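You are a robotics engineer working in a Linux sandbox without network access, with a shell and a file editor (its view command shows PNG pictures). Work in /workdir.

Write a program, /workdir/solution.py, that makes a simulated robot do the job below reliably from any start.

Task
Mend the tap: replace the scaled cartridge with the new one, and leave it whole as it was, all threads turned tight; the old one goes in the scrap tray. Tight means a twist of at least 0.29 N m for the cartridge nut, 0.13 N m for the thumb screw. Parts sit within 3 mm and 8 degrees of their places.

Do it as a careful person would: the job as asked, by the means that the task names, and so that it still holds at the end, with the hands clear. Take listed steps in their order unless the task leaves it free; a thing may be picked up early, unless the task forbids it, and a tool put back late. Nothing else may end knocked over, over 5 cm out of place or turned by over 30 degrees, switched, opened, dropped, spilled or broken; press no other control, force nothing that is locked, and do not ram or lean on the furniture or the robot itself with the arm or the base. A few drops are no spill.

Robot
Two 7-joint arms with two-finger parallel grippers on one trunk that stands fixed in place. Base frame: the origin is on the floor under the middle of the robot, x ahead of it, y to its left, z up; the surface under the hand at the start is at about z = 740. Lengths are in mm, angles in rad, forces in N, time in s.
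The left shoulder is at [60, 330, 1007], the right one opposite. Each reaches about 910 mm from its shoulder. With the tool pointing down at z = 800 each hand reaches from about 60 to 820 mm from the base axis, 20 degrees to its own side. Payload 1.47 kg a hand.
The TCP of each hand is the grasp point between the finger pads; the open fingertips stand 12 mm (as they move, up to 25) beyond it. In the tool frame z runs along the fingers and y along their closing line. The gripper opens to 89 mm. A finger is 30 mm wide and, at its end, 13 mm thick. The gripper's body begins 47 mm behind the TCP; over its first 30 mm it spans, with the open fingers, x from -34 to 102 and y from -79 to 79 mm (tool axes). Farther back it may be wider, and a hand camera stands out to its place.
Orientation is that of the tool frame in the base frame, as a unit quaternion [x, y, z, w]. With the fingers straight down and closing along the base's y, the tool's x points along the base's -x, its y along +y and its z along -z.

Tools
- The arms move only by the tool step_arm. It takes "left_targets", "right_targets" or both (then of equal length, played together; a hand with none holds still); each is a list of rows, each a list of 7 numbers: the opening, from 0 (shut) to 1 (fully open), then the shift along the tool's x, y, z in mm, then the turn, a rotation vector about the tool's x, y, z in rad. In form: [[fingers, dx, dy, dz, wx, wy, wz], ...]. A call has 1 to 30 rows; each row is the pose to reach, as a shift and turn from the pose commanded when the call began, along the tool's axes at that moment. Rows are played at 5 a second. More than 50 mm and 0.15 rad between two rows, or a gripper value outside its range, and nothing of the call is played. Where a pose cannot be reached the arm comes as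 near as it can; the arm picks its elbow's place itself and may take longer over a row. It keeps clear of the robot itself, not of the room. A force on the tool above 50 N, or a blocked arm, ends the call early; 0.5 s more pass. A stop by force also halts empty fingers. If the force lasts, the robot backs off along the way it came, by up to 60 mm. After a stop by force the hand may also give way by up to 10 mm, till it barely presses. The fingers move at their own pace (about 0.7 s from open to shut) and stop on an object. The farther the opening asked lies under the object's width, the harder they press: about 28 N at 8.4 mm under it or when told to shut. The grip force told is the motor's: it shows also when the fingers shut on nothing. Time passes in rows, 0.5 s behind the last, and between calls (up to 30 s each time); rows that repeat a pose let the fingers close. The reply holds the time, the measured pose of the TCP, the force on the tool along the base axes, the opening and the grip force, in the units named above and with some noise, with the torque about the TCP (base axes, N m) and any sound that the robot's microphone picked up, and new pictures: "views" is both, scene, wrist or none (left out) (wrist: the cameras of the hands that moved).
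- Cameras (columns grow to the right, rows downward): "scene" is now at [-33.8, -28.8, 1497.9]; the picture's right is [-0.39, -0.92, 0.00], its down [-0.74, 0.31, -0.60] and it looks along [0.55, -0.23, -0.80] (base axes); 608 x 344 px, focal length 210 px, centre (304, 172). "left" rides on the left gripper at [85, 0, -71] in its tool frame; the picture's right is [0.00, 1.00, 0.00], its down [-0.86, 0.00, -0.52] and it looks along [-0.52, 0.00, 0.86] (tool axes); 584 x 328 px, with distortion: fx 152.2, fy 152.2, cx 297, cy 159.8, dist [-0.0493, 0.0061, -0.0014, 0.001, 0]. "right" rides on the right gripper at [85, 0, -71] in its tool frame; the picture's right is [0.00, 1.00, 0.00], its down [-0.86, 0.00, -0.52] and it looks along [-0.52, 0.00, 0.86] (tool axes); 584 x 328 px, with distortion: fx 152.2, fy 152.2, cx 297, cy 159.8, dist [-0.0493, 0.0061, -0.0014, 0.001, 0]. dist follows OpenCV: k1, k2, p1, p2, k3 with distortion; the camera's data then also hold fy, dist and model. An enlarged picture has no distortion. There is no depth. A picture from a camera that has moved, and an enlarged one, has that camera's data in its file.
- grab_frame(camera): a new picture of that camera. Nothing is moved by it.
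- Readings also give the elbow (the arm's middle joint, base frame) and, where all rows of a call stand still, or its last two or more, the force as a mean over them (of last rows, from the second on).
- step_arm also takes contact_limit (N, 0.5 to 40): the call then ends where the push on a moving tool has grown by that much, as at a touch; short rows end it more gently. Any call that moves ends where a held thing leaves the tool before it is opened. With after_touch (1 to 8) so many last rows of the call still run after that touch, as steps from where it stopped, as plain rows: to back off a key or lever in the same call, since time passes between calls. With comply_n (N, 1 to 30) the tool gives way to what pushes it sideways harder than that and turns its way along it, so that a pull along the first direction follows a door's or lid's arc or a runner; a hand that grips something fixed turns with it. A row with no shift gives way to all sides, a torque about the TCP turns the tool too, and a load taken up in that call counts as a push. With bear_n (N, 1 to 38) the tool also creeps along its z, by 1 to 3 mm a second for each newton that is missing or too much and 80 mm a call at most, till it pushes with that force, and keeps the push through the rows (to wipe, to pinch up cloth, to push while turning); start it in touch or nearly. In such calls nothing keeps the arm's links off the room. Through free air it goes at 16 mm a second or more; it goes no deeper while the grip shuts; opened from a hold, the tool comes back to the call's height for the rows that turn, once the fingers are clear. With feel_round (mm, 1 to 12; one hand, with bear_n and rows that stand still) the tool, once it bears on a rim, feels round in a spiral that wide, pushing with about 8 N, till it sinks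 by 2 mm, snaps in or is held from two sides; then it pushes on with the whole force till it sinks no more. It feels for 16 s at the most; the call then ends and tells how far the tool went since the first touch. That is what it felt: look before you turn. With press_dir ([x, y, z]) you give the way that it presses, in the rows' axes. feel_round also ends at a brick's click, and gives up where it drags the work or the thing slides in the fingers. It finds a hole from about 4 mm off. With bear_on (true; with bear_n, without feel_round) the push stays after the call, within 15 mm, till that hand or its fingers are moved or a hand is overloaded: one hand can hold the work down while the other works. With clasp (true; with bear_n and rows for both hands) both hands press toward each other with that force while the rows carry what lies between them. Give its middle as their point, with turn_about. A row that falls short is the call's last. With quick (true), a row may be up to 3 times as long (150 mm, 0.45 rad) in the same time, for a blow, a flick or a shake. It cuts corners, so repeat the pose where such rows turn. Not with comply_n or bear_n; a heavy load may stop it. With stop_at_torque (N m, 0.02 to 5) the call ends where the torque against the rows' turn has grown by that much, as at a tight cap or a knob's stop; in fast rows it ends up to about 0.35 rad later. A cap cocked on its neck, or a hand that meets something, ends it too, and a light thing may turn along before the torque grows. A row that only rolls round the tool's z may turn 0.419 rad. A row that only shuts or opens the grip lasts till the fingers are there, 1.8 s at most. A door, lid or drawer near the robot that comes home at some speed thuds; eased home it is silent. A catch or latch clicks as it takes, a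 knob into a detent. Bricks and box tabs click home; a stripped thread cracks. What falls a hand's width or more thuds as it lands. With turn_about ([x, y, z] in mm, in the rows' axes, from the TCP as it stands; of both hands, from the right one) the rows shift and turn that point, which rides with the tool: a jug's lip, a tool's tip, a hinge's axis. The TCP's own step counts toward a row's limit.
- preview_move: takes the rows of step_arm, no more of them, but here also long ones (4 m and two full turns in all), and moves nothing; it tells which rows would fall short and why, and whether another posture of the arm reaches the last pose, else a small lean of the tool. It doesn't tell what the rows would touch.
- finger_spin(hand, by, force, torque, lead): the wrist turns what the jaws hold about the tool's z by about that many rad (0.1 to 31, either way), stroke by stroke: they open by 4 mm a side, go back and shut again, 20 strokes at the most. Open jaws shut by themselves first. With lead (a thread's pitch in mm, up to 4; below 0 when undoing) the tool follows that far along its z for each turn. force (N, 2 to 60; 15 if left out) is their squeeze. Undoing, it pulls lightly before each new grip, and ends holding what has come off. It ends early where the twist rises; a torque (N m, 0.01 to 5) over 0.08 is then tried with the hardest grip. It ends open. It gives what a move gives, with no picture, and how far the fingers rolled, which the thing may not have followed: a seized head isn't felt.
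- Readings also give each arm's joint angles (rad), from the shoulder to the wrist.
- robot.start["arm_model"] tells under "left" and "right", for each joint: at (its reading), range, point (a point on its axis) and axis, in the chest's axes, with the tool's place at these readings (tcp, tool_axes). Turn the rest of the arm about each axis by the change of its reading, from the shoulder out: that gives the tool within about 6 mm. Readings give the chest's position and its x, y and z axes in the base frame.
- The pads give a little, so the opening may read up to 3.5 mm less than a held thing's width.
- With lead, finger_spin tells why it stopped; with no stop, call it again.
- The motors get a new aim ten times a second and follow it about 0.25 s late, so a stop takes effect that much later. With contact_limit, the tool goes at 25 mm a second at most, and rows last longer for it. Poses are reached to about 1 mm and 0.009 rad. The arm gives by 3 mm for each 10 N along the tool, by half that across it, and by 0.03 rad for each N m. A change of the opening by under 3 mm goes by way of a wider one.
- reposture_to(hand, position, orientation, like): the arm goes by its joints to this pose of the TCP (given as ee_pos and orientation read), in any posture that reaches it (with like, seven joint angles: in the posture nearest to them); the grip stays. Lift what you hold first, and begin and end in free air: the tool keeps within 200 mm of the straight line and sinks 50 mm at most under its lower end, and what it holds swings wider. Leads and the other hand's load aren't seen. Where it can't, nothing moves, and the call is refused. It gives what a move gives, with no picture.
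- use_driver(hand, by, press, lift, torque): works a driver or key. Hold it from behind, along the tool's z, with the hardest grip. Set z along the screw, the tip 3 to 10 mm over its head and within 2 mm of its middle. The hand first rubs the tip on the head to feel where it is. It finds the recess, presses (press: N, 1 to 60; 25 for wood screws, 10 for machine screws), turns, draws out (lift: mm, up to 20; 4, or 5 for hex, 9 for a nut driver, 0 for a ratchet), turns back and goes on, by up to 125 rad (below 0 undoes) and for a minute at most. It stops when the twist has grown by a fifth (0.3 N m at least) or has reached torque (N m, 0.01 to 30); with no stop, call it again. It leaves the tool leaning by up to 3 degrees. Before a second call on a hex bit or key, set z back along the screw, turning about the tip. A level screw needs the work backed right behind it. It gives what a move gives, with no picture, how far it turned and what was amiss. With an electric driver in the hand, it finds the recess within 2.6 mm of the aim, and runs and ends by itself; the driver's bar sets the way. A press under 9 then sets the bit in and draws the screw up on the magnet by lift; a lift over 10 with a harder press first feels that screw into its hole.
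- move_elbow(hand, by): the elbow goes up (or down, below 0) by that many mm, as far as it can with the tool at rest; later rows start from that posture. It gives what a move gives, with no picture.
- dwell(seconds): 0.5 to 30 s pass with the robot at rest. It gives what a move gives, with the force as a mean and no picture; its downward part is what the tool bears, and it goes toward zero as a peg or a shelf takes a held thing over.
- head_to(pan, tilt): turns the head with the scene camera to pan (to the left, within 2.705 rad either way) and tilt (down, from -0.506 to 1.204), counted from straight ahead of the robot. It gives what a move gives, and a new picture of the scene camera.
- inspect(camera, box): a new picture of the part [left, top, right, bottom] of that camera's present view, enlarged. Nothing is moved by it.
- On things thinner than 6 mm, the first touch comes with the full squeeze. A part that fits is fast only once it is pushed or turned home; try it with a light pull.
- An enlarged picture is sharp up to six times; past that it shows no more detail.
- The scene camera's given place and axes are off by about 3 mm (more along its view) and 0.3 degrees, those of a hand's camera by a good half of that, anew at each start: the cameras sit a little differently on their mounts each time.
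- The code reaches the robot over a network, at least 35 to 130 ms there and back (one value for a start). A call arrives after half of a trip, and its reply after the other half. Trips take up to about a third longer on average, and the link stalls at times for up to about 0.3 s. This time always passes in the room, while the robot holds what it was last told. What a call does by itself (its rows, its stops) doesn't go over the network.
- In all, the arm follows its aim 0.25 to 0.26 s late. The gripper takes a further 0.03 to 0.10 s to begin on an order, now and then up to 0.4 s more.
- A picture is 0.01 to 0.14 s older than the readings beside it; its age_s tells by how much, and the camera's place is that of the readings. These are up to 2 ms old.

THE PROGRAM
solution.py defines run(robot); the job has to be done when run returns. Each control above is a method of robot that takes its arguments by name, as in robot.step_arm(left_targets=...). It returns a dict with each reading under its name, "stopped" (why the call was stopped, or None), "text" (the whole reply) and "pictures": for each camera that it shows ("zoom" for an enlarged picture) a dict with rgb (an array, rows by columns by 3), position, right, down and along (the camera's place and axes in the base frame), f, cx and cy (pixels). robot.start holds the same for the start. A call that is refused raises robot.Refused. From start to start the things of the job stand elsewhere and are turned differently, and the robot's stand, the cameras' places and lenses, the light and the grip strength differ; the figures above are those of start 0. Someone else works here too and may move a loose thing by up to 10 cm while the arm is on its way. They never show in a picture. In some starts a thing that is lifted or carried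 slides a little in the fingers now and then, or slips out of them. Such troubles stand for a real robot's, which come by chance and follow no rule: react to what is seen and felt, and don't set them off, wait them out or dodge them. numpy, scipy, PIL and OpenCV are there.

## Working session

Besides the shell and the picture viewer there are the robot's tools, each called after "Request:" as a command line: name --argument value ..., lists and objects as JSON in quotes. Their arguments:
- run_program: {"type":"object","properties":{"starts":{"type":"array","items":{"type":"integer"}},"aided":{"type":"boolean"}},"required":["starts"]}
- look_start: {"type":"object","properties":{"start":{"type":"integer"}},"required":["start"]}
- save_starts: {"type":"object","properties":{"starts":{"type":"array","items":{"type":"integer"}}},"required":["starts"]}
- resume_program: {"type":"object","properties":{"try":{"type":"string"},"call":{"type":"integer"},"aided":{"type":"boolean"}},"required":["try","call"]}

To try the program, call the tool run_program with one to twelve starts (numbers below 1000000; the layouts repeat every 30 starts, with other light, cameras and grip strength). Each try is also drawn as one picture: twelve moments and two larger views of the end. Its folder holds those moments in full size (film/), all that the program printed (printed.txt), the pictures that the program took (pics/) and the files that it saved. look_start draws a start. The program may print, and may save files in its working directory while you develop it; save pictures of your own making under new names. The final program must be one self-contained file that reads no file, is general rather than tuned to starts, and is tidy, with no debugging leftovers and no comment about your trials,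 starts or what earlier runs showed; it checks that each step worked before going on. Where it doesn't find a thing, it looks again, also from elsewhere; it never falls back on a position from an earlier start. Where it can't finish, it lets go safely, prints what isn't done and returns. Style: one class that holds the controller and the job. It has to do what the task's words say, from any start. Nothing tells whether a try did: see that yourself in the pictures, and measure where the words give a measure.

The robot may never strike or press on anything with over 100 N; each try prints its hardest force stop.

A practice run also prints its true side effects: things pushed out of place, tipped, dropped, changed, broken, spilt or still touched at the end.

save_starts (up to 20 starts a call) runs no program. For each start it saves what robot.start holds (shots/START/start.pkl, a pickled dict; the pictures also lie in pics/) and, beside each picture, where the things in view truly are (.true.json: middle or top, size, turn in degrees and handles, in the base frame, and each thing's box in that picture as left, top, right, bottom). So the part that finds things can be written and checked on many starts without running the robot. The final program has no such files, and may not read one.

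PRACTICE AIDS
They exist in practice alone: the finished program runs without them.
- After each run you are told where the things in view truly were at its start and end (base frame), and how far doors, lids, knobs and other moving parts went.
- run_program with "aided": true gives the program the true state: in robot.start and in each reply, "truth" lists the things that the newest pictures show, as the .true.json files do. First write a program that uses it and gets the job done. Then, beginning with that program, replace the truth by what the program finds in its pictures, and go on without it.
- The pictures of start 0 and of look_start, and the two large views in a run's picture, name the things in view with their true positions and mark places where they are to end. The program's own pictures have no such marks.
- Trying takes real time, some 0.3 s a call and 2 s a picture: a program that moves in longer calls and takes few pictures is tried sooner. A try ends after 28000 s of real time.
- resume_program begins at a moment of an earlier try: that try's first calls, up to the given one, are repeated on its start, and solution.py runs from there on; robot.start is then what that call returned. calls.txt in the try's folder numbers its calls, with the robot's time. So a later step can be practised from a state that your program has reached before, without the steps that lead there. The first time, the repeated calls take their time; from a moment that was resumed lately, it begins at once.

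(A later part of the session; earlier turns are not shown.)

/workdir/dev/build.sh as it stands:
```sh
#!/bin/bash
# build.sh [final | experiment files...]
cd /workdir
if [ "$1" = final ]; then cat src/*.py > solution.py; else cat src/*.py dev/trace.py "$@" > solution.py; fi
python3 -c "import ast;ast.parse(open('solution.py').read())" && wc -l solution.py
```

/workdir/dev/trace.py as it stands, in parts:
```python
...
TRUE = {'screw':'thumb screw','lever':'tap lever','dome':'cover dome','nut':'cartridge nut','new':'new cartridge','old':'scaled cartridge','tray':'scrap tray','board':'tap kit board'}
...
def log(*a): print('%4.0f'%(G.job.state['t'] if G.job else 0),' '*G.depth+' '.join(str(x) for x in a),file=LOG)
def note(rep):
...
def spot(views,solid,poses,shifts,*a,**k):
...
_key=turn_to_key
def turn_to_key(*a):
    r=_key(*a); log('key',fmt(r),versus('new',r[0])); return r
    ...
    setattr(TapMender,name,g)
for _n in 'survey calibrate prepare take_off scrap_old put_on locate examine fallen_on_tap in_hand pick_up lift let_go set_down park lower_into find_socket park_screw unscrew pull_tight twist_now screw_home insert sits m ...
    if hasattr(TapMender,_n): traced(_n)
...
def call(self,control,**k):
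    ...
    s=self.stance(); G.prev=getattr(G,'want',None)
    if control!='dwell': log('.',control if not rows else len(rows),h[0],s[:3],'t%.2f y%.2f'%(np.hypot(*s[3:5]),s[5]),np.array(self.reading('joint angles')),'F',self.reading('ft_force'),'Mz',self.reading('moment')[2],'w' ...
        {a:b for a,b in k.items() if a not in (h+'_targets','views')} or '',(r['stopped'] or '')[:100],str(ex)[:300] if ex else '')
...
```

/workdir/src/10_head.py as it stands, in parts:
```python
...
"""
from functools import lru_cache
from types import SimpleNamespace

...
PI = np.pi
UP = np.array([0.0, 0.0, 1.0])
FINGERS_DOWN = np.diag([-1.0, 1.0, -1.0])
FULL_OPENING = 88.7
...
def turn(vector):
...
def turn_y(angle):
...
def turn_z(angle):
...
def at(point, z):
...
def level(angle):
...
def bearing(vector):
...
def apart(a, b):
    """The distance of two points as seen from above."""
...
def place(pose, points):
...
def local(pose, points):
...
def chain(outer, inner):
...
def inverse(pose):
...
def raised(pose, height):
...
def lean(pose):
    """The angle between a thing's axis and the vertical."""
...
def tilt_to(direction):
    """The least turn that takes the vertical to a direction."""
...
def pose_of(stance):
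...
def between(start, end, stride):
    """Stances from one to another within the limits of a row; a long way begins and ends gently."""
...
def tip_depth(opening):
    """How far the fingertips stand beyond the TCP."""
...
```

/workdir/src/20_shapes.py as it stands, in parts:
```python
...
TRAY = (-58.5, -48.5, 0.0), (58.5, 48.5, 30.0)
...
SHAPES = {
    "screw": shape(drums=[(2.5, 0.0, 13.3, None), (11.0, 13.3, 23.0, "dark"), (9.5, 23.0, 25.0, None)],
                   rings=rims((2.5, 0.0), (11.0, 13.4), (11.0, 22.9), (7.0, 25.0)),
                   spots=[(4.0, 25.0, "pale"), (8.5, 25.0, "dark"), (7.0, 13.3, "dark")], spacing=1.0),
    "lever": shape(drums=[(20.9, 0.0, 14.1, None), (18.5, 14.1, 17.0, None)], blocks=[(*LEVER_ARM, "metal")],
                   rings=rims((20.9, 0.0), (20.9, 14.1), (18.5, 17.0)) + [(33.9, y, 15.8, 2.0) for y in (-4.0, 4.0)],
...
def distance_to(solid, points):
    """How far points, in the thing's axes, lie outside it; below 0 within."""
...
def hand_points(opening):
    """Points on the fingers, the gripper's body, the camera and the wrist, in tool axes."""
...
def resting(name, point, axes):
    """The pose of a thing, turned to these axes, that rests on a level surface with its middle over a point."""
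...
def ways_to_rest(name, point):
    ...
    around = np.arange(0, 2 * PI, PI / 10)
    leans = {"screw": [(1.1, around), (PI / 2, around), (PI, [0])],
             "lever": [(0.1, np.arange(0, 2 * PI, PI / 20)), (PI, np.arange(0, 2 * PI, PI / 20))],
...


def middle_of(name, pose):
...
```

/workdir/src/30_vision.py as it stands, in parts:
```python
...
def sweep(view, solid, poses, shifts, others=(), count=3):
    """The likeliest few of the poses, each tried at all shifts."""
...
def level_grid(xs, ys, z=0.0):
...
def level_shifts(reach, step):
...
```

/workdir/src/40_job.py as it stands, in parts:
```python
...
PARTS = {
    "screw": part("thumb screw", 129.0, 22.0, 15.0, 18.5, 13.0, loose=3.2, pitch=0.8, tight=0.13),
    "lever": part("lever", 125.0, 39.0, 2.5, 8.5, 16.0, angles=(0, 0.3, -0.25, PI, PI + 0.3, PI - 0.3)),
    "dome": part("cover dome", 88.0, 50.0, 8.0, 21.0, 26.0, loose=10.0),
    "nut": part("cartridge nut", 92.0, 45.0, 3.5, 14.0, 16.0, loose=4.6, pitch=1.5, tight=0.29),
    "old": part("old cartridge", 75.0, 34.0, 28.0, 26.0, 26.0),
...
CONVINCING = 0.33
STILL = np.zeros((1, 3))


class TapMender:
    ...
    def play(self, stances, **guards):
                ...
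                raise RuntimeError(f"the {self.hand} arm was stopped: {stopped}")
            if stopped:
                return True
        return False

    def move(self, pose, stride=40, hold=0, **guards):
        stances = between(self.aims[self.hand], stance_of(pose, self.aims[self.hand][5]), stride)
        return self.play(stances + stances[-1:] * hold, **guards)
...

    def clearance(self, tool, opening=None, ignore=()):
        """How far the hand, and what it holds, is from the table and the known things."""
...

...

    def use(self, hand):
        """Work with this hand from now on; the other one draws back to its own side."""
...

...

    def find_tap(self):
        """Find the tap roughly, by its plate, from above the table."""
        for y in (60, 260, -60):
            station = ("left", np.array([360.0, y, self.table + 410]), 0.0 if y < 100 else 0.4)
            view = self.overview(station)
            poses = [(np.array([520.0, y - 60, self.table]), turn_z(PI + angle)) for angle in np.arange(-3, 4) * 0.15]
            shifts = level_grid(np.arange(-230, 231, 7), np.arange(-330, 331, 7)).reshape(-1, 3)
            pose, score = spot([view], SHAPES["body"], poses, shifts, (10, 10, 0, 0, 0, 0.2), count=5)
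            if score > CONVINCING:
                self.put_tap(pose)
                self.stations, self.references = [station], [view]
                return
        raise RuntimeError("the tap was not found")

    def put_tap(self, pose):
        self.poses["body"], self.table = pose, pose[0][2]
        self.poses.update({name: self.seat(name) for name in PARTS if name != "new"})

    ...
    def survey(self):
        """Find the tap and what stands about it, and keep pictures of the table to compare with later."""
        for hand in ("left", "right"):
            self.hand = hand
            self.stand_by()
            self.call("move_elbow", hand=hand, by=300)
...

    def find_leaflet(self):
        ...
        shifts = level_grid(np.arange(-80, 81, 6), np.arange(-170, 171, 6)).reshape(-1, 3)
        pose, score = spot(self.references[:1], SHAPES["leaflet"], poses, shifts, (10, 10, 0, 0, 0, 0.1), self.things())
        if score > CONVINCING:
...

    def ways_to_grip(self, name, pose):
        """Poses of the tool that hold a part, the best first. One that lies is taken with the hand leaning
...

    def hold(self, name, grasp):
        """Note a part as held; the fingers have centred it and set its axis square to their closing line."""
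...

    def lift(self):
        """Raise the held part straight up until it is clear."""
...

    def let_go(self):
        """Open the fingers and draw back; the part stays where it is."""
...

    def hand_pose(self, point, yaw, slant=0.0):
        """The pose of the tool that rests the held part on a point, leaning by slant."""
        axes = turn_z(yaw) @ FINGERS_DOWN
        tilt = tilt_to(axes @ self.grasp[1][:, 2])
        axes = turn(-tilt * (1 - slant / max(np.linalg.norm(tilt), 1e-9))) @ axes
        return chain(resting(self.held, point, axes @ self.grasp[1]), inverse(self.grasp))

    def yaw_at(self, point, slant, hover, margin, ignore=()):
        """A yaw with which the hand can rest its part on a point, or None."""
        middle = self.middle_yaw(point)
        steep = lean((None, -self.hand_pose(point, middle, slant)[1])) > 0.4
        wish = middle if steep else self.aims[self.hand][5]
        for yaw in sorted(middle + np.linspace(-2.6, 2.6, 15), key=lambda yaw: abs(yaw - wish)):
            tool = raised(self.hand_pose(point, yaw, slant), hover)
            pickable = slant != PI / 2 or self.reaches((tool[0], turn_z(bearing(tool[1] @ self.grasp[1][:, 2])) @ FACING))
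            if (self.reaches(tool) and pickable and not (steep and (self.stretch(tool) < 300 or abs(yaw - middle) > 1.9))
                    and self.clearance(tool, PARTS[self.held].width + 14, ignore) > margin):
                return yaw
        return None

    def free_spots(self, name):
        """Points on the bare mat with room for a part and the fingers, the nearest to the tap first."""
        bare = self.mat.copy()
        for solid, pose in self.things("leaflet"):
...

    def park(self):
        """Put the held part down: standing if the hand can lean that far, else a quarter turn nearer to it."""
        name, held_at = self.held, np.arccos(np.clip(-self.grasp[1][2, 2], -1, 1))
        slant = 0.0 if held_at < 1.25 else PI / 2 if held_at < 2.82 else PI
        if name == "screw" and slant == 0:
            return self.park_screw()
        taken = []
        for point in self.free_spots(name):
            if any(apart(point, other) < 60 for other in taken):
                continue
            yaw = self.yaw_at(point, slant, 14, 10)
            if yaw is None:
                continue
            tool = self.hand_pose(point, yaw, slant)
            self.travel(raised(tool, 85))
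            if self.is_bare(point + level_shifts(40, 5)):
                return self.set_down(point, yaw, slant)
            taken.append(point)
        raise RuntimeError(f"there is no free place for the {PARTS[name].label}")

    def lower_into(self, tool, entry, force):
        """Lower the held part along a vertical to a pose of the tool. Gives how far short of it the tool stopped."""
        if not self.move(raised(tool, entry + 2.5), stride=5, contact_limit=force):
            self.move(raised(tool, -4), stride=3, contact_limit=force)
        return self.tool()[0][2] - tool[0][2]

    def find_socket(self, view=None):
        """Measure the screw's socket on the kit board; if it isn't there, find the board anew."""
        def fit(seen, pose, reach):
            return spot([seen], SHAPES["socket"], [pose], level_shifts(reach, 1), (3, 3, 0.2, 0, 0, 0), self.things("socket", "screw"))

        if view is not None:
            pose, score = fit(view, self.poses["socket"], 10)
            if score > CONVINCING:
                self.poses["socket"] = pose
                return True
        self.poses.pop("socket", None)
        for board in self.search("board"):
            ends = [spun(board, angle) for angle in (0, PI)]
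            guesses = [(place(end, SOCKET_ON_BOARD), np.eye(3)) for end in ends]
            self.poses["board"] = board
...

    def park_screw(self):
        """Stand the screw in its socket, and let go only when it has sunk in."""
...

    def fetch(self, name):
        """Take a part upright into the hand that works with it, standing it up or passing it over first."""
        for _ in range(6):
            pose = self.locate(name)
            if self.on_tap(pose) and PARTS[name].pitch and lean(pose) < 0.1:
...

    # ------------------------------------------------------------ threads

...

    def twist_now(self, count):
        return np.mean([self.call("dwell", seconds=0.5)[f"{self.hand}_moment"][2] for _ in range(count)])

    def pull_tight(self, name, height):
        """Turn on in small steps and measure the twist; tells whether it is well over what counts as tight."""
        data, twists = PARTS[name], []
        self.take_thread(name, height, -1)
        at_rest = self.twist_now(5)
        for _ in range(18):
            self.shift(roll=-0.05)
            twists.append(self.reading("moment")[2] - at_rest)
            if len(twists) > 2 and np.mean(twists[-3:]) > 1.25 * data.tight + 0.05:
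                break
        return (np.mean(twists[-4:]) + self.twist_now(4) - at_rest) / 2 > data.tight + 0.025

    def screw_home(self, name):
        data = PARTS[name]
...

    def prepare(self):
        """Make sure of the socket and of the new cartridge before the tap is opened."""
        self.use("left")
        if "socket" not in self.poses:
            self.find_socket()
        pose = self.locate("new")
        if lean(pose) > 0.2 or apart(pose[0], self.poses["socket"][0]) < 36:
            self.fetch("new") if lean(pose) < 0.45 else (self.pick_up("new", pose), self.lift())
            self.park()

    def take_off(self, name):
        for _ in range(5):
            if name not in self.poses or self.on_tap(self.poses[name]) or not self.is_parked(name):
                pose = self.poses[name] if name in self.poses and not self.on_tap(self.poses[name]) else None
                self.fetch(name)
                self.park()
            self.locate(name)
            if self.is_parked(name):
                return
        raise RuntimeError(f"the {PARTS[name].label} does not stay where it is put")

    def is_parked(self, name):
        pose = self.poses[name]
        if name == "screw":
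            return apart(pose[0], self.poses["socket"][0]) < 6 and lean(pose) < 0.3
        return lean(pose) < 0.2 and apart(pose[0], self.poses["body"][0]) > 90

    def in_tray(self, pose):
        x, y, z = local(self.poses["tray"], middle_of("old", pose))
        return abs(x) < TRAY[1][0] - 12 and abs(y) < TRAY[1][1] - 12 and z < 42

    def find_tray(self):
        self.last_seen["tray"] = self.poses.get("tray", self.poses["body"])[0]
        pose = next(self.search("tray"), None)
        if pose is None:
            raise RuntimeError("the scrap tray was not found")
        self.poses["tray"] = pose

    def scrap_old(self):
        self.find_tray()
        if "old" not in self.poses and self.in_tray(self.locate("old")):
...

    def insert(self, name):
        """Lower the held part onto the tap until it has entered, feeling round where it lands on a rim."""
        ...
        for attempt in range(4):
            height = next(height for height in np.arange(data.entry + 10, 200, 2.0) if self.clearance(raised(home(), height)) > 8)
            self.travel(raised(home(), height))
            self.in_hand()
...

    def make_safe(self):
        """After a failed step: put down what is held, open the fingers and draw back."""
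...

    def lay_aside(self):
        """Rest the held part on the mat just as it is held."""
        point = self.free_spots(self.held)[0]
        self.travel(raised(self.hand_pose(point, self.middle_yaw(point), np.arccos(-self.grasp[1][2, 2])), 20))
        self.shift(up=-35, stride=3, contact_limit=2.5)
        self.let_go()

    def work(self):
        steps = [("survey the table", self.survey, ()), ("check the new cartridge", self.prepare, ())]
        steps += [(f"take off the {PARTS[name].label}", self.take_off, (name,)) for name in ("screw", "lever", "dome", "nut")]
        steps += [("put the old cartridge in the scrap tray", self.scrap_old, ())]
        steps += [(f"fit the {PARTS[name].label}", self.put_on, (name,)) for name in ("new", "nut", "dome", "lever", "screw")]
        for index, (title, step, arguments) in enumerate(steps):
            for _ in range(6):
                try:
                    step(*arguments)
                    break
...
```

```bash
cd /workdir && cp -r src src_bak1 && python3 - <<'E'
import sys; sys.path.insert(0,'dev'); from ed import *
sub('h',"from functools import lru_cache\n","from contextlib import suppress\nfrom functools import lru_cache\n")
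sub('j',"STILL = np.zeros((1, 3))\n",'''STEEPEST = 1.12
PAD_POINTS = [(x, depth) for x in (0, 3, -3, 5.5, -5.5, 8, 11) for depth in (13, 10, 7, 5, 3.5)]


def angle_in(grasp):
    """The angle between a held part's axis and the back of the hand."""
    return lean((grasp[0], -grasp[1]))


def tool_at_rest(name, grasp, point, yaw, slant):
    """The pose of the tool that rests a part on a point, with its axis leaning by slant."""
    axes = turn_z(yaw) @ FINGERS_DOWN
    tilt = tilt_to(axes @ grasp[1][:, 2])
    axes = turn(-tilt * (1 - slant / max(np.linalg.norm(tilt), 1e-9))) @ axes
    return chain(resting(name, point, axes @ grasp[1]), inverse(grasp))


def overhang(name, grasp, slant):
    """How far over a surface a part has to be let go for the hand to stay clear of that surface."""
    tool = tool_at_rest(name, grasp, np.zeros(3), 0.0, slant)
    return max(0.0, 1.5 - place(tool, hand_points(round(PARTS[name].width)))[:, 2].min())
''')
sub('j','''            if stopped:
                return True
        return False
''','''            if stopped:
                return True
            if (self.held or "contact_limit" in guards) and np.linalg.norm(self.tool()[0] - batch[-1][:3]) > 14:
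                raise RuntimeError(f"the {self.hand} arm does not reach")
        return False
''')
cut('j','    def clearance(self','    def use(self','''    def clearance(self, tool, opening=None, ignore=(), empty=False):
        """How far the hand, and what it holds, is from the table and the known things."""
        points = hand_points(round(self.reading("width") if opening is None else opening))
        if self.held and not empty:
            points = np.concatenate([points, place(self.grasp, SHAPES[self.held].points[::2])])
        points = place(tool, points)
        least = points[:, 2].min() - self.table
        for solid, pose in self.things(*ignore):
            near = points[np.linalg.norm(points - place(pose, solid.middle), axis=1) < solid.size + 90]
            least = min(least, distance_to(solid, local(pose, near)).min(initial=least))
        return least

    def way_to(self, pose):
        """Stances that lead up, across and down to a pose, clear of what is in the way. A held part stays low."""
        def over(stance, height):
            return np.r_[self.within_reach((at(stance, height), pose_of(stance)[1]), stance[2])[0], stance[3:]]

        def clear_height(one, other, least):
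            return next((height for height in np.arange(least, least + 200, 10)
                         if all(self.clearance(pose_of(stance), width) > 7
                                for stance in between(over(one, height), over(other, height), 15))), least + 200)

        width = self.reading("width") if self.held else self.openings[self.hand]
        start, goal = self.aims[self.hand].copy(), self.stance_for(pose)
        low, high = sorted((start, goal), key=lambda stance: stance[2])
        spare, rolled = 0.14 * apart(low, high) / 40 + 0.3, low.copy()
        rolled[5] = np.clip(np.clip(low[5], high[5] - spare, high[5] + spare),
                            *(self.middle_yaw(low[:3]) + np.array([-ROLL_LIMIT, ROLL_LIMIT])))
        hang = max(25.0, place(self.grasp, SHAPES[self.held].points)[:, 2].max()) + 55 if self.held else 115
        least = max(high[2], self.table + hang if apart(low, high) > 70 else 0)
        rolling = clear_height(low, rolled, low[2] if self.held else least)
        crossing = clear_height(rolled, high, max(rolling, least))
        corners = [low, over(low, rolling), over(rolled, rolling), over(rolled, crossing), over(high, crossing), high]
        corners = corners if low is start else corners[::-1]
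        return [stance for one, other in zip(corners, corners[1:]) if np.abs(one - other).max() > 0.01
                for stance in between(one, other, 30 if self.held else 45)] + [goal]

    def travel(self, pose, opening=None):
        if opening is not None:
            self.openings[self.hand] = min(opening, FULL_OPENING)
        if abs(self.reading("joint angles")[2]) > (2.0 if self.held else 1.0):
            self.unwind()
        self.play(self.way_to(pose))

    def unwind(self):
        """Bring the arm back to its middle posture, high over the table, where the upper arm stands upright."""
        shoulder = self.shoulders[self.hand]
        direction = bearing(self.aims[self.hand][:3] - shoulder)
        point = at(shoulder + level(direction) * 430, self.table + 310)
        self.play(self.way_to((point, turn_z(self.middle_yaw(point)) @ FINGERS_DOWN)))
        self.call("move_elbow", hand=self.hand, by=300)
        self.call("reposture_to", hand=self.hand, position=self.reading("ee_pos"), orientation=self.reading("orientation"),
                  like=[-SIDES[self.hand] * direction, 0.0, 0.0, 1.85, 0.0, 1.3, 0.0])
        self.follow(self.stance(), True)

''')
cut('j','    def find_tap(self','    def put_tap','''    def find_tap(self):
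        """Find the tap roughly, by its plate, from above the table. A weak fit needs a second view that agrees."""
        fits = []
        for y in (60, -50, 240, 150):
            station = ("left", np.array([360.0, y, self.table + 410]), 0.0 if y < 200 else 0.4)
            view = self.overview(station)
            poses = [(np.array([520.0, y - 60, self.table]), turn_z(PI + angle)) for angle in np.arange(-3, 4) * 0.15]
            shifts = level_grid(np.arange(-230, 231, 7), np.arange(-330, 331, 7)).reshape(-1, 3)
            pose, score = spot_standing(view, SHAPES["body"], poses, shifts, count=8)
            if score > 0.5 or any(apart(pose[0], other[0]) < 12 and min(score, its) > CONVINCING for other, its in fits):
                self.put_tap(pose)
                self.stations, self.references = [station], [view]
                return
            fits.append((pose, score))
        raise RuntimeError("the tap was not found")

''')
sub('v','def turn_to_key(','''def spot_standing(view, solid, poses, shifts, others=(), count=3):
    """The best fit of a large thing on the table: a coarse sweep, then a fine one about each of its likeliest poses."""
    return max((spot([view], solid, [(origin, turn_z(angle) @ axes) for angle in np.arange(-2, 3) * 0.04],
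                     level_shifts(12, 2), (10, 10, 0, 0, 0, 0.2), others, count=2)
                for origin, axes in sweep(view, solid, poses, shifts, others, count)), key=lambda fit: fit[1])


def turn_to_key(''')
sub('j','''spot(self.references[:1], SHAPES["leaflet"], poses, shifts, (10, 10, 0, 0, 0, 0.1), self.things())''','''spot_standing(self.references[0], SHAPES["leaflet"], poses, shifts, self.things())''')
sub('j','''        for hand in ("left", "right"):
            self.hand = hand
            self.stand_by()''','''        self.poses.clear()
        for hand in ("left", "right"):
            self.hand = hand
            self.stand_by()''')
cut('j','    def ways_to_grip','    def hold(self','''    def slant_for(self, name, grasp):
        """How a part's axis is to lean when it is put down: upright if the hand can lean that far, else lying.
        A lever that was upside down is stood on the tip of its arm, past the point where it falls upright."""
        angle = angle_in(grasp)
        if angle < (STEEPEST if self.hand == "left" else 0.7):
            return 0.0
        if angle > PI / 2 + STEEPEST:
            return PI
        return angle - 1.3 if name == "lever" else PI / 2

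    def ways_to_grip(self, name, pose):
        """Lists of tool poses that hold a part, the best first. The left hand takes one that doesn't stand
        with a lean toward its top, so that it can be stood up; failing that, from straight above."""
        data = PARTS[name]
        tip = tip_depth(data.width)
        if lean(pose) < 0.45:
            now = bearing(local(pose, pose[0] - level(self.aims[self.hand][5])))
            angles = data.angles or now + np.array(sorted(np.arange(-11, 13) * PI / 12, key=abs))
            return [[chain(pose, (UP * (data.tips + higher + tip), turn_z(angle) @ FACING))
                     for higher in (0, 3, 6) for angle in angles]]
        if lean(pose) < 2.8:
            directions = [bearing(pose[1][:, 2])]
        else:
            directions = [bearing(-pose[1][:, 0])] if name == "lever" else np.arange(12) * PI / 6

        def tools(tilt, directions):
            def merit(entry):
                grasp = chain(inverse(tool(directions[0], *entry)), pose)
                return min(15 - abs(entry[0]), entry[1]) - overhang(name, grasp, self.slant_for(name, grasp))

            def tool(direction, x, depth):
                axes = turn_z(direction) @ turn_y(tilt) @ FACING
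                return place(pose, UP * data.waist) - axes @ [x, 0, tip - depth], axes

            return [tool(direction, *entry) for entry in sorted(PAD_POINTS, key=merit, reverse=True)
                    for direction in directions]

        from_above = tools(0.0, [direction + back for back in (0, PI) for direction in directions][:12])
        if self.hand == "right" or name == "old":
            return [from_above]
        return [tools(0.6, directions) + tools(0.48, directions), from_above]

    def grip_for(self, name, pose):
        """The best pose of the tool at a part that leaves the fingers room, and how much wider they may open."""
        width = PARTS[name].width
        for tools in self.ways_to_grip(name, pose):
            tools = [tool for tool in tools if self.reaches(tool)]
            for margin, play in ((2.5, 16), (1.2, 16), (1.2, 8), (-0.5, 6)):
                shut = 0.0 if self.on_tap(pose) else margin
                for tool in tools:
                    if all(self.clearance((place(tool, -UP * back), tool[1]), width + gap, (name,)) > least
                           for back, gap, least in ((0, 0, shut), (0, play, margin), (25, play, margin))):
                        return tool, play
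        raise RuntimeError(f"there is no room for the fingers at the {PARTS[name].label}")

    def pick_up(self, name, pose):
        data = PARTS[name]
        tool, play = self.grip_for(name, pose)
        inner = local(tool, place(pose, SHAPES[name].points))
        before = place(tool, -UP * (tip_depth(data.width) - inner[np.abs(inner[:, 0]) < 20, 2].min() + 8)), tool[1]
        self.travel(before, data.width + play)
        if self.move(tool, stride=5, contact_limit=5):
            self.shift(up=2.5)
        grasp = chain(inverse(self.tool()), pose)
        self.grip(0)
        if not data.width - 5 < self.reading("width") < data.width + 4.5:
            raise RuntimeError(f"the fingers did not close on the {data.label}")
        self.hold(name, grasp)

''')
cut('j','    def hand_pose(self','    def free_spots','''    def hand_pose(self, point, yaw, slant=0.0):
        return raised(tool_at_rest(self.held, self.grasp, point, yaw, slant), overhang(self.held, self.grasp, slant))

    def yaw_at(self, point, slant, hover, margin, ignore=()):
        """A yaw with which the hand can rest its part on a point, or None."""
        middle = self.middle_yaw(point)
        steep = abs(angle_in(self.grasp) - slant) > 0.4
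        wish = middle if steep else self.aims[self.hand][5]
        for yaw in sorted(middle + np.linspace(-2.6, 2.6, 15), key=lambda yaw: abs(yaw - wish)):
            tool = raised(self.hand_pose(point, yaw, slant), hover)
            if (self.reaches(tool) and not (steep and (self.stretch(tool) < 300 or abs(yaw - middle) > 1.9))
                    and self.clearance(tool, PARTS[self.held].width + 14, ignore) > margin
                    and (slant < PI / 2 or self.could_regrip(resting(self.held, point, tool[1] @ self.grasp[1])))):
                return yaw
        return None

    def could_regrip(self, pose):
        """Whether the hand would get its best grip on the held part if that lay so, or a little turned."""
        origin, axes = raised(self.ways_to_grip(self.held, pose)[0][0], 20)
        tools = [(origin, turn_z(angle) @ axes) for angle in (-0.4, 0, 0.4)]
        return all(self.reaches(tool) and self.clearance(tool, PARTS[self.held].width + 16, empty=True) > 8 for tool in tools)

''')
cut('j','    def park(self','    def lower_into','''    def park(self):
        """Put the held part down: the screw in its socket, the old cartridge in the tray, else on the mat."""
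        slant = self.slant_for(self.held, self.grasp)
        if self.held == "screw" and slant == 0 and self.hand == "left":
            self.put_in_socket()
        elif self.held == "old" and self.hand == "right":
            self.put_in_tray(slant)
        else:
            self.put_on_mat(slant)

    def put_on_mat(self, slant):
        tried = []
        for point in self.free_spots(self.held):
            if any(apart(point, other) < 35 for other in tried):
                continue
            tried.append(point)
            yaw = self.yaw_at(point, slant, 14, 10)
            if yaw is not None:
                self.travel(raised(self.hand_pose(point, yaw, slant), 75))
                if self.is_bare(point + level_shifts(40, 5)):
                    return self.set_down(point, yaw, slant)
        raise RuntimeError(f"there is no free place for the {PARTS[self.held].label}")

    def find_tray(self):
        self.last_seen["tray"] = self.poses.get("tray", self.poses["body"])[0]
        pose = next(self.search("tray"), None)
        if pose is None:
            raise RuntimeError("the scrap tray was not found")
        self.poses["tray"] = pose

    def put_in_tray(self, slant):
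        def aim():
            middle, shoulder = place(self.poses["tray"], UP * 4), self.shoulders[self.hand]
            return middle + level(bearing(shoulder - middle)) * np.clip(apart(shoulder, middle) - 680, 0, 22)

        for _ in range(3):
            yaw = self.yaw_at(aim(), slant, 10, 4)
            if yaw is None:
                raise RuntimeError("the scrap tray is out of reach")
            self.travel(raised(self.hand_pose(aim(), yaw, slant), 110))
            view = self.look(aim(), 110)
            pose, score = spot([view], SHAPES["tray"], [self.poses["tray"]], level_shifts(24, 3), (10, 10, 0, 0, 0, 0.2),
                               [(SHAPES["old"], chain(view.tool, self.grasp))])
            if score > CONVINCING + 0.1:
                self.poses["tray"] = pose
                return self.set_down(aim(), yaw, slant)
            self.find_tray()
        raise RuntimeError("the scrap tray does not show where it was seen")

''')
sub('j','def park_screw(self)','def put_in_socket(self)')
cut('j','    def fetch(self','    # ------------------------------------------------------------ threads','''    def take(self, name, pose):
        if self.on_tap(pose) and PARTS[name].pitch and lean(pose) < 0.1:
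            self.unscrew(name, pose[0][2] - self.seat(name)[0][2])
        else:
            self.pick_up(name, pose)
        self.lift()

''')
cut('j','    def twist_now','    def screw_home','''    def pull_tight(self, name, height):
        """Turn on in small steps and measure the twist; tells whether it has got well over what counts as tight."""
        tight, twists = PARTS[name].tight, []
        self.take_thread(name, height, -1)
        for _ in range(20):
            self.shift(roll=-0.05)
            twists.append(self.reading("moment")[2])
            if sum(twist > 1.5 * tight + 0.04 for twist in twists) >= 3:
                return True
        return sorted(twists)[-3] > tight + 0.09 or np.mean(twists[-12:]) > tight + 0.025

''')
cut('j','    def prepare(self','    def insert(self','''    def prepare(self):
        """Make sure of the socket and of the new cartridge before the tap is opened."""
        if "socket" not in self.poses:
            self.find_socket()
        self.set_aside("new")

    def is_parked(self, name, pose):
        x, y, z = local(self.poses["tray"], middle_of(name, pose))
        in_tray = abs(x) < TRAY[1][0] - 5 and abs(y) < TRAY[1][1] - 5 and z < 42
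        from_socket = apart(pose[0], self.poses["socket"][0])
        if name == "old":
            return in_tray
        if name == "screw":
            return from_socket < 6 and lean(pose) < 0.3
        return lean(pose) < 0.2 and not in_tray and from_socket > 36 and apart(pose[0], self.poses["body"][0]) > 90

    def set_aside(self, name):
        """Bring a part to its place off the tap, and see it there."""
        for _ in range(7):
            pose = self.locate(name)
            if self.is_parked(name, pose):
                return
            self.take(name, pose)
            self.park()
        raise RuntimeError(f"the {PARTS[name].label} does not stay where it is put")

    def scrap_old(self):
        self.find_tray()
        self.set_aside("old")

    def fetch(self, name):
        """Take a part upright into the left hand, standing it up or passing it over first."""
        for _ in range(7):
            pose = self.locate(name)
            self.take(name, pose)
            if lean(pose) < 0.45 and self.hand == "left":
                return
            self.park()
        raise RuntimeError(f"the {PARTS[name].label} could not be stood up")

''')
cut('j','    def make_safe(self','    def work(self','''    def lay_aside(self):
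        """Rest the held part on the mat just as it is held."""
        point = self.free_spots(self.held)[0]
        self.set_down(point, self.middle_yaw(point), angle_in(self.grasp))

    def make_safe(self):
        """After a failed step: put down what is held, open the fingers and draw back."""
        for actions in ((self.lift, self.park), (self.lift, self.lay_aside), (self.let_go,)):
            with suppress(RuntimeError, self.robot.Refused):
                for action in actions if self.held else ():
                    action()
        with suppress(RuntimeError, self.robot.Refused):
            self.grip(max(self.reading("width") + 14, 30))
            self.draw_back(40)

''')
sub('j','self.take_off, (name,))','self.set_aside, (name,))')
sub('j','''            for _ in range(6):
                try:''','''            for _ in range(8):
                try:''')
sub('j','''        if "socket" not in self.poses:
            self.find_socket()
        self.set_aside("new")''','''        if "tray" not in self.poses:
            self.find_tray()
        if "socket" not in self.poses:
            self.find_socket()
        self.set_aside("new")''')
sub('j','''"""Make sure of the socket and of the new cartridge before the tap is opened."""''','''"""Make sure of the tray, the socket and the new cartridge before the tap is opened."""''')
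sub('t',"'survey calibrate prepare take_off scrap_old","'survey calibrate prepare set_aside unwind put_in_socket put_in_tray scrap_old")
sub('t',"'t%.2f y%.2f'%(np.hypot(*s[3:5]),s[5]),np.array(self.reading('joint angles'))","'t%.2f y%.2f'%(np.hypot(*s[3:5]),s[5]),np.array(self.reading('joint angles'))")
E
grep -n "find_socket" src/40_job.py; dev/build.sh
```

```text
712:    def find_socket(self, view=None):
740:            if not self.find_socket(self.look(self.poses["socket"][0] + UP * 12, 30)):
829:            self.find_socket()
1630 solution.py
```

```bash
cd /workdir && python3 - <<'E'
import sys; sys.path.insert(0,'dev'); from ed import *
sub('j','''        self.poses.pop("socket", None)
        for board''','''        for board''')
sub('s','''"screw": [(1.1, around),''','''"screw": [(0, [0]), (1.1, around),''')
sub('j','''            height = next(height for height in np.arange(data.entry + 10, 200, 2.0) if self.clearance(raised(home(), height)) > 8)
            self.travel(raised(home(), height))''','''            self.travel(self.clear_over(home(), data.entry + 10))''')
cut('j','    def lift(self','    def let_go','''    def clear_over(self, tool, least):
        """The lowest pose straight over this one, by least or more, at which the hand and its part are clear."""
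        poses = [raised(tool, height) for height in np.arange(least, 95, 2.0)]
        return next((pose for pose in poses if self.clearance(pose) > 8), poses[-1])

    def lift(self):
        if self.move(self.clear_over(pose_of(self.aims[self.hand]), 15), stride=6, contact_limit=35):
            raise RuntimeError(f"the {PARTS[self.held].label} is stuck")

''')
sub('j','''        point = self.free_spots(self.held)[0]
        self.set_down(point, self.middle_yaw(point), angle_in(self.grasp))''','''        for point in self.free_spots(self.held)[:1]:
            self.set_down(point, self.middle_yaw(point), angle_in(self.grasp))''')
E
cat > dev/drop.py <<'E'


G.limit = 2300; G.rng = np.random.default_rng(); G.dropped = {}; G.chance = 0.035
_play = TapMender.play
def play(self, stances, **guards):
    if self.held and not guards and len(stances) > 4 and G.dropped.get(self.held, 0) < 1 and self.state['t'] < 1500:
        hit = np.flatnonzero(G.rng.random(min(len(stances), 27)) < G.chance)
        if len(hit):
            k = hit[0]; G.dropped[self.held] = G.dropped.get(self.held, 0) + 1; name = self.held
            batch = (list(stances) + stances[-1:] * 3)[:k + 3]; rows = self.rows(batch)
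            for row in rows[k:]: row[0] = (PARTS[name].width + 8) / FULL_OPENING
            self.call("step_arm", **{f"{self.hand}_targets": rows}, views="none"); self.follow(batch[-1], True)
            self.call("dwell", seconds=1.5)
            self.last_seen[name] = place(self.tool(), self.grasp[0]); self.held = None
            note(self.robot.grab_frame(camera='scene')); t = G.truth[TRUE[name]]
            log('DROP', name, 'from', self.last_seen[name], 'to', t['centre'], 'tilt', t['tilt'], 'tap', self.poses['body'][0])
            raise RuntimeError("dropped " + name)
    return _play(self, stances, **guards)
TapMender.play = play
E
dev/build.sh
```

```text
1630 solution.py
```

Request:
run_program --starts '[0,1,2,4,17,20,6,8]' --aided true

```text
start 0: the program ran to its end; ended at 638 s after 326 calls; force stops 0; side effects: none; picture: runs/021_start0/film.png
truly, at the start (base frame, mm): new cartridge middle [517.0, 55.0, 787.0], turned -41.0 degrees; tap lever middle [513.0, -100.0, 873.0], turned -90.0 degrees; cover dome middle [547.0, -100.0, 846.0], turned -90.0 degrees; thumb screw middle [547.0, -100.0, 881.0], turned -90.0 degrees; scrap top [562.0, -363.0, 744.0], turned -105.0 degrees; scrap tray middle [562.0, -363.0, 755.0], turned -105.0 degrees; mixer tap middle [512.0, -100.0, 790.0], turned -90.0 degrees
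truly, at the end (base frame, mm): new cartridge middle [546.0, -100.0, 848.0], turned -88.0 degrees; tap lever middle [513.0, -97.0, 873.0], turned -94.0 degrees; cover dome middle [547.0, -100.0, 846.0], turned -106.0 degrees; thumb screw middle [547.0, -100.0, 881.0], turned -109.0 degrees; scaled cartridge middle [563.0, -362.0, 777.0], turned -90.0 degrees; scrap top [562.0, -363.0, 744.0], turned -105.0 degrees; clip pack middle [462.0, 490.0, 749.0], turned -86.0 degrees; brown site box right inner wall middle [454.0, 599.0, 741.0], turned to 0.0 degrees (shut 90.0, open 0.0); brown site box right wall top middle [454.0, 628.0, 741.0], turned to 0.0 degrees (shut 90.0, open 0.0); brown site box right front ear middle [372.0, 662.0, 741.0], turned to -0.0 degrees (shut 90.0, open 0.0); olive pack middle [572.0, 490.0, 749.0], turned -86.0 degrees; scrap tray middle [562.0, -363.0, 755.0], turned -105.0 degrees; brown site box right outer wall middle [454.0, 657.0, 741.0], turned to 0.0 degrees (shut 90.0, open 0.0)
truly, parts that move: brown site box right inner wall turns from 90 (shut) to 0 (open) degrees: 0 at the start, 0 to 0 on the way, 0 at the end; brown site box right wall top turns from 90 (shut) to 0 (open) degrees: 0 at the start, 0 to 0 on the way, 0 at the end; brown site box right front ear turns from 90 (shut) to 0 (open) degrees: -0 at the start, -0 to -0 on the way, -0 at the end; brown site box right outer wall turns from 90 (shut) to 0 (open) degrees: 0 at the start, 0 to 0 on the way, 0 at the end
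The tap is mended.
t 638 cpu 98 pics 57

start 1: the program ran to its end; ended at 633 s after 324 calls; force stops 0; side effects: none; picture: runs/021_start1/film.png
truly, at the start (base frame, mm): new cartridge middle [623.0, 206.0, 787.0], turned -179.0 degrees; tap lever middle [613.0, -50.0, 873.0], turned -90.0 degrees; cover dome middle [647.0, -50.0, 846.0], turned -90.0 degrees; thumb screw middle [647.0, -50.0, 881.0], turned -90.0 degrees; scrap top [671.0, -237.0, 744.0], turned -107.0 degrees; tap kit board middle [605.0, 182.0, 754.0], turned -60.0 degrees; mixer tap middle [612.0, -50.0, 790.0], turned -90.0 degrees
truly, at the end (base frame, mm): new cartridge middle [645.0, -49.0, 848.0], turned -90.0 degrees; tap lever middle [612.0, -49.0, 873.0], turned -90.0 degrees; cover dome middle [647.0, -50.0, 846.0], turned -91.0 degrees; thumb screw middle [647.0, -50.0, 881.0], turned -82.0 degrees; scaled cartridge middle [670.0, -238.0, 777.0], turned -99.0 degrees; scrap top [671.0, -237.0, 744.0], turned -107.0 degrees; clip pack middle [562.0, 540.0, 749.0], turned -86.0 degrees
The tap is mended.
t 633 cpu 97 pics 58

start 2: the program ran to its end; ended at 675 s after 339 calls; force stops 0; side effects: none; picture: runs/021_start2/film.png
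truly, at the start (base frame, mm): new cartridge middle [312.0, 196.0, 773.0], turned 42.0 degrees; tap lever middle [413.0, 50.0, 873.0], turned -90.0 degrees; cover dome middle [447.0, 50.0, 846.0], turned -90.0 degrees; thumb screw middle [447.0, 50.0, 881.0], turned -90.0 degrees; scrap top [461.0, -140.0, 744.0], turned -104.0 degrees; mixer tap middle [412.0, 50.0, 790.0], turned -90.0 degrees; scrap tray middle [461.0, -140.0, 755.0], turned -104.0 degrees; tap leaflet middle [654.0, -3.0, 873.0], turned -85.0 degrees; tap kit board middle [343.0, 322.0, 754.0], turned -102.0 degrees
truly, at the end (base frame, mm): new cartridge middle [446.0, 50.0, 848.0], turned -88.0 degrees; tap lever middle [414.0, 49.0, 873.0], turned -88.0 degrees; cover dome middle [447.0, 50.0, 846.0], turned 4.0 degrees; thumb screw middle [447.0, 50.0, 881.0], turned -42.0 degrees; scaled cartridge middle [459.0, -141.0, 777.0], turned -83.0 degrees; scrap top [461.0, -140.0, 744.0], turned -104.0 degrees; tap kit board middle [343.0, 322.0, 754.0], turned -102.0 degrees; clip pack middle [362.0, 640.0, 749.0], turned -86.0 degrees; olive pack middle [472.0, 640.0, 749.0], turned -86.0 degrees
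The tap is mended.
t 675 cpu 100 pics 59

start 4: the program ran to its end; ended at 634 s after 321 calls; force stops 0; side effects: none; picture: runs/021_start4/film.png
truly, at the start (base frame, mm): new cartridge middle [667.0, 213.0, 787.0], turned 147.0 degrees; tap lever middle [563.0, -100.0, 873.0], turned -90.0 degrees; cover dome middle [597.0, -100.0, 846.0], turned -90.0 degrees; thumb screw middle [597.0, -100.0, 881.0], turned -90.0 degrees; scrap top [635.0, -350.0, 744.0], turned -82.0 degrees; tap kit board middle [566.0, 185.0, 754.0], turned -111.0 degrees; mixer tap middle [562.0, -100.0, 790.0], turned -90.0 degrees; scrap tray middle [635.0, -350.0, 755.0], turned -82.0 degrees
truly, at the end (base frame, mm): new cartridge middle [596.0, -100.0, 848.0], turned -88.0 degrees; tap lever middle [563.0, -101.0, 873.0], turned -87.0 degrees; cover dome middle [597.0, -100.0, 846.0], turned -13.0 degrees; thumb screw middle [597.0, -100.0, 881.0], turned -76.0 degrees; scaled cartridge middle [635.0, -348.0, 777.0], turned -89.0 degrees; scrap top [635.0, -350.0, 744.0], turned -82.0 degrees; clip pack middle [512.0, 490.0, 749.0], turned -86.0 degrees; brown site box right inner wall middle [504.0, 599.0, 741.0], turned to 0.0 degrees (shut 90.0, open 0.0); brown site box right front ear middle [422.0, 662.0, 741.0], turned to -0.0 degrees (shut 90.0, open 0.0); brown site box right wall top middle [504.0, 628.0, 741.0], turned to 0.0 degrees (shut 90.0, open 0.0)
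truly, parts that move: brown site box right inner wall turns from 90 (shut) to 0 (open) degrees: 0 at the start, 0 to 0 on the way, 0 at the end; brown site box right front ear turns from 90 (shut) to 0 (open) degrees: -0 at the start, -0 to -0 on the way, -0 at the end; brown site box right wall top turns from 90 (shut) to 0 (open) degrees: 0 at the start, 0 to 0 on the way, 0 at the end
The tap is mended.
t 634 cpu 98 pics 59

start 17: the program ran to its end; ended at 821 s after 410 calls; force stops 0; side effects: none; picture: runs/021_start17/film.png
truly, at the start (base frame, mm): new cartridge middle [432.0, 132.0, 756.0], turned 12.0 degrees; tap lever middle [513.0, 50.0, 873.0], turned -90.0 degrees; cover dome middle [547.0, 50.0, 846.0], turned -90.0 degrees; thumb screw middle [547.0, 50.0, 881.0], turned -90.0 degrees; scrap top [559.0, -152.0, 744.0], turned -75.0 degrees; scrap tray middle [559.0, -152.0, 755.0], turned -75.0 degrees; mixer tap middle [512.0, 50.0, 790.0], turned -90.0 degrees; tap kit board middle [472.0, 298.0, 754.0], turned -81.0 degrees
truly, at the end (base frame, mm): new cartridge middle [546.0, 50.0, 848.0], turned -90.0 degrees; tap lever middle [513.0, 49.0, 873.0], turned -90.0 degrees; cover dome middle [547.0, 50.0, 846.0], turned 24.0 degrees; thumb screw middle [547.0, 50.0, 881.0], turned -115.0 degrees; scaled cartridge middle [559.0, -153.0, 777.0], turned -87.0 degrees; scrap top [559.0, -152.0, 744.0], turned -75.0 degrees; tap kit board middle [472.0, 298.0, 754.0], turned -81.0 degrees; clip pack middle [462.0, 640.0, 749.0], turned -86.0 degrees
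The tap is mended.
t 821 cpu 156 pics 93

start 20: the program ran to its end; ended at 737 s after 383 calls; force stops 0; side effects: none; picture: runs/021_start20/film.png
truly, at the start (base frame, mm): new cartridge middle [415.0, 33.0, 764.0], turned 0.0 degrees; tap lever middle [413.0, -50.0, 873.0], turned -90.0 degrees; cover dome middle [447.0, -50.0, 846.0], turned -90.0 degrees; thumb screw middle [447.0, -50.0, 881.0], turned -90.0 degrees; scrap top [464.0, -306.0, 744.0], turned -107.0 degrees; mixer tap middle [412.0, -50.0, 790.0], turned -90.0 degrees; tap kit board middle [325.0, 183.0, 754.0], turned -87.0 degrees; scrap tray middle [464.0, -306.0, 755.0], turned -107.0 degrees; tap leaflet middle [656.0, -90.0, 873.0], turned -93.0 degrees
truly, at the end (base frame, mm): new cartridge middle [446.0, -49.0, 848.0], turned -90.0 degrees; tap lever middle [413.0, -49.0, 873.0], turned -90.0 degrees; cover dome middle [447.0, -50.0, 846.0], turned 23.0 degrees; thumb screw middle [447.0, -50.0, 881.0], turned -118.0 degrees; scaled cartridge middle [465.0, -306.0, 777.0], turned -83.0 degrees; scrap top [464.0, -306.0, 744.0], turned -107.0 degrees; clip pack middle [362.0, 540.0, 749.0], turned -86.0 degrees; olive pack middle [472.0, 540.0, 749.0], turned -86.0 degrees; scrap tray middle [464.0, -306.0, 755.0], turned -107.0 degrees; brown site box right inner wall middle [354.0, 649.0, 741.0], turned to 0.0 degrees (shut 90.0, open 0.0); brown site box right wall top middle [354.0, 678.0, 741.0], turned to 0.0 degrees (shut 90.0, open 0.0); tap kit board middle [325.0, 183.0, 754.0], turned -87.0 degrees; brown site box right outer wall middle [354.0, 707.0, 741.0], turned to 0.0 degrees (shut 90.0, open 0.0)
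truly, parts that move: brown site box right inner wall turns from 90 (shut) to 0 (open) degrees: 0 at the start, 0 to 0 on the way, 0 at the end; brown site box right wall top turns from 90 (shut) to 0 (open) degrees: 0 at the start, 0 to 0 on the way, 0 at the end; brown site box right outer wall turns from 90 (shut) to 0 (open) degrees: 0 at the start, 0 to 0 on the way, 0 at the end
The tap is mended.
t 737 cpu 123 pics 78

start 6: the program ran to its end; ended at 632 s after 329 calls; force stops 0; side effects: none; picture: runs/021_start6/film.png
truly, at the start (base frame, mm): new cartridge middle [505.0, 321.0, 787.0], turned -82.0 degrees; tap lever middle [563.0, 0.0, 873.0], turned -90.0 degrees; cover dome middle [597.0, 0.0, 846.0], turned -90.0 degrees; scrap top [640.0, -239.0, 744.0], turned -105.0 degrees; mixer tap middle [562.0, 0.0, 790.0], turned -90.0 degrees; tap kit board middle [501.0, 240.0, 754.0], turned -92.0 degrees; scrap tray middle [640.0, -239.0, 755.0], turned -105.0 degrees
truly, at the end (base frame, mm): new cartridge middle [596.0, 0.0, 848.0], turned -91.0 degrees; tap lever middle [563.0, 0.0, 873.0], turned -91.0 degrees; cover dome middle [597.0, 0.0, 846.0], turned 13.0 degrees; thumb screw middle [597.0, 0.0, 881.0], turned -116.0 degrees; scaled cartridge middle [643.0, -240.0, 777.0], turned -97.0 degrees; scrap top [640.0, -239.0, 744.0], turned -105.0 degrees; clip pack middle [512.0, 590.0, 749.0], turned -86.0 degrees; tap kit board middle [501.0, 240.0, 754.0], turned -92.0 degrees
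truly, parts that move: brown site box right inner wall turns from 90 (shut) to 0 (open) degrees: 0 at the start, 0 to 0 on the way, 0 at the end; brown site box right wall top turns from 90 (shut) to 0 (open) degrees: 0 at the start, 0 to 0 on the way, 0 at the end; brown site box right outer wall turns from 90 (shut) to 0 (open) degrees: 0 at the start, 0 to 0 on the way, 0 at the end
The tap is mended.
t 632 cpu 96 pics 59

start 8: the program ran to its end; ended at 661 s after 325 calls; force stops 0; side effects: none; picture: runs/021_start8/film.png
truly, at the start (base frame, mm): new cartridge middle [515.0, 375.0, 773.0], turned 94.0 degrees; tap lever middle [413.0, 0.0, 873.0], turned -90.0 degrees; cover dome middle [447.0, 0.0, 846.0], turned -90.0 degrees; thumb screw middle [447.0, 0.0, 881.0], turned -90.0 degrees; scrap top [474.0, -159.0, 744.0], turned -94.0 degrees; mixer tap middle [412.0, 0.0, 790.0], turned -90.0 degrees; scrap tray middle [474.0, -159.0, 755.0], turned -94.0 degrees; tap leaflet middle [664.0, -43.0, 873.0], turned -96.0 degrees; tap kit board middle [377.0, 265.0, 754.0], turned -103.0 degrees
truly, at the end (base frame, mm): new cartridge middle [446.0, 0.0, 848.0], turned -92.0 degrees; tap lever middle [413.0, 1.0, 873.0], turned -92.0 degrees; cover dome middle [447.0, 0.0, 846.0], turned -32.0 degrees; thumb screw middle [447.0, 0.0, 881.0], turned -51.0 degrees; scaled cartridge middle [476.0, -159.0, 777.0], turned -85.0 degrees; scrap top [474.0, -159.0, 744.0], turned -94.0 degrees; clip pack middle [362.0, 590.0, 749.0], turned -86.0 degrees; tap kit board middle [377.0, 265.0, 754.0], turned -103.0 degrees; olive pack middle [472.0, 590.0, 749.0], turned -86.0 degrees; brown site box right inner wall middle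 [354.0, 699.0, 741.0], turned to 0.0 degrees (shut 90.0, open 0.0)
truly, parts that move: brown site box right inner wall turns from 90 (shut) to 0 (open) degrees: 0 at the start, 0 to 0 on the way, 0 at the end; brown site box right wall top turns from 90 (shut) to 0 (open) degrees: 0 at the start, 0 to 0 on the way, 0 at the end; brown site box right back ear turns from 90 (shut) to 0 (open) degrees: 0 at the start, 0 to 0 on the way, 0 at the end; brown site box right lid wing turns from 90 (shut) to 0 (open) degrees: 0 at the start, 0 to 0 on the way, 0 at the end; brown site box right outer wall turns from 90 (shut) to 0 (open) degrees: 0 at the start, 0 to 0 on the way, 0 at the end
The tap is mended.
t 660 cpu 97 pics 57
```

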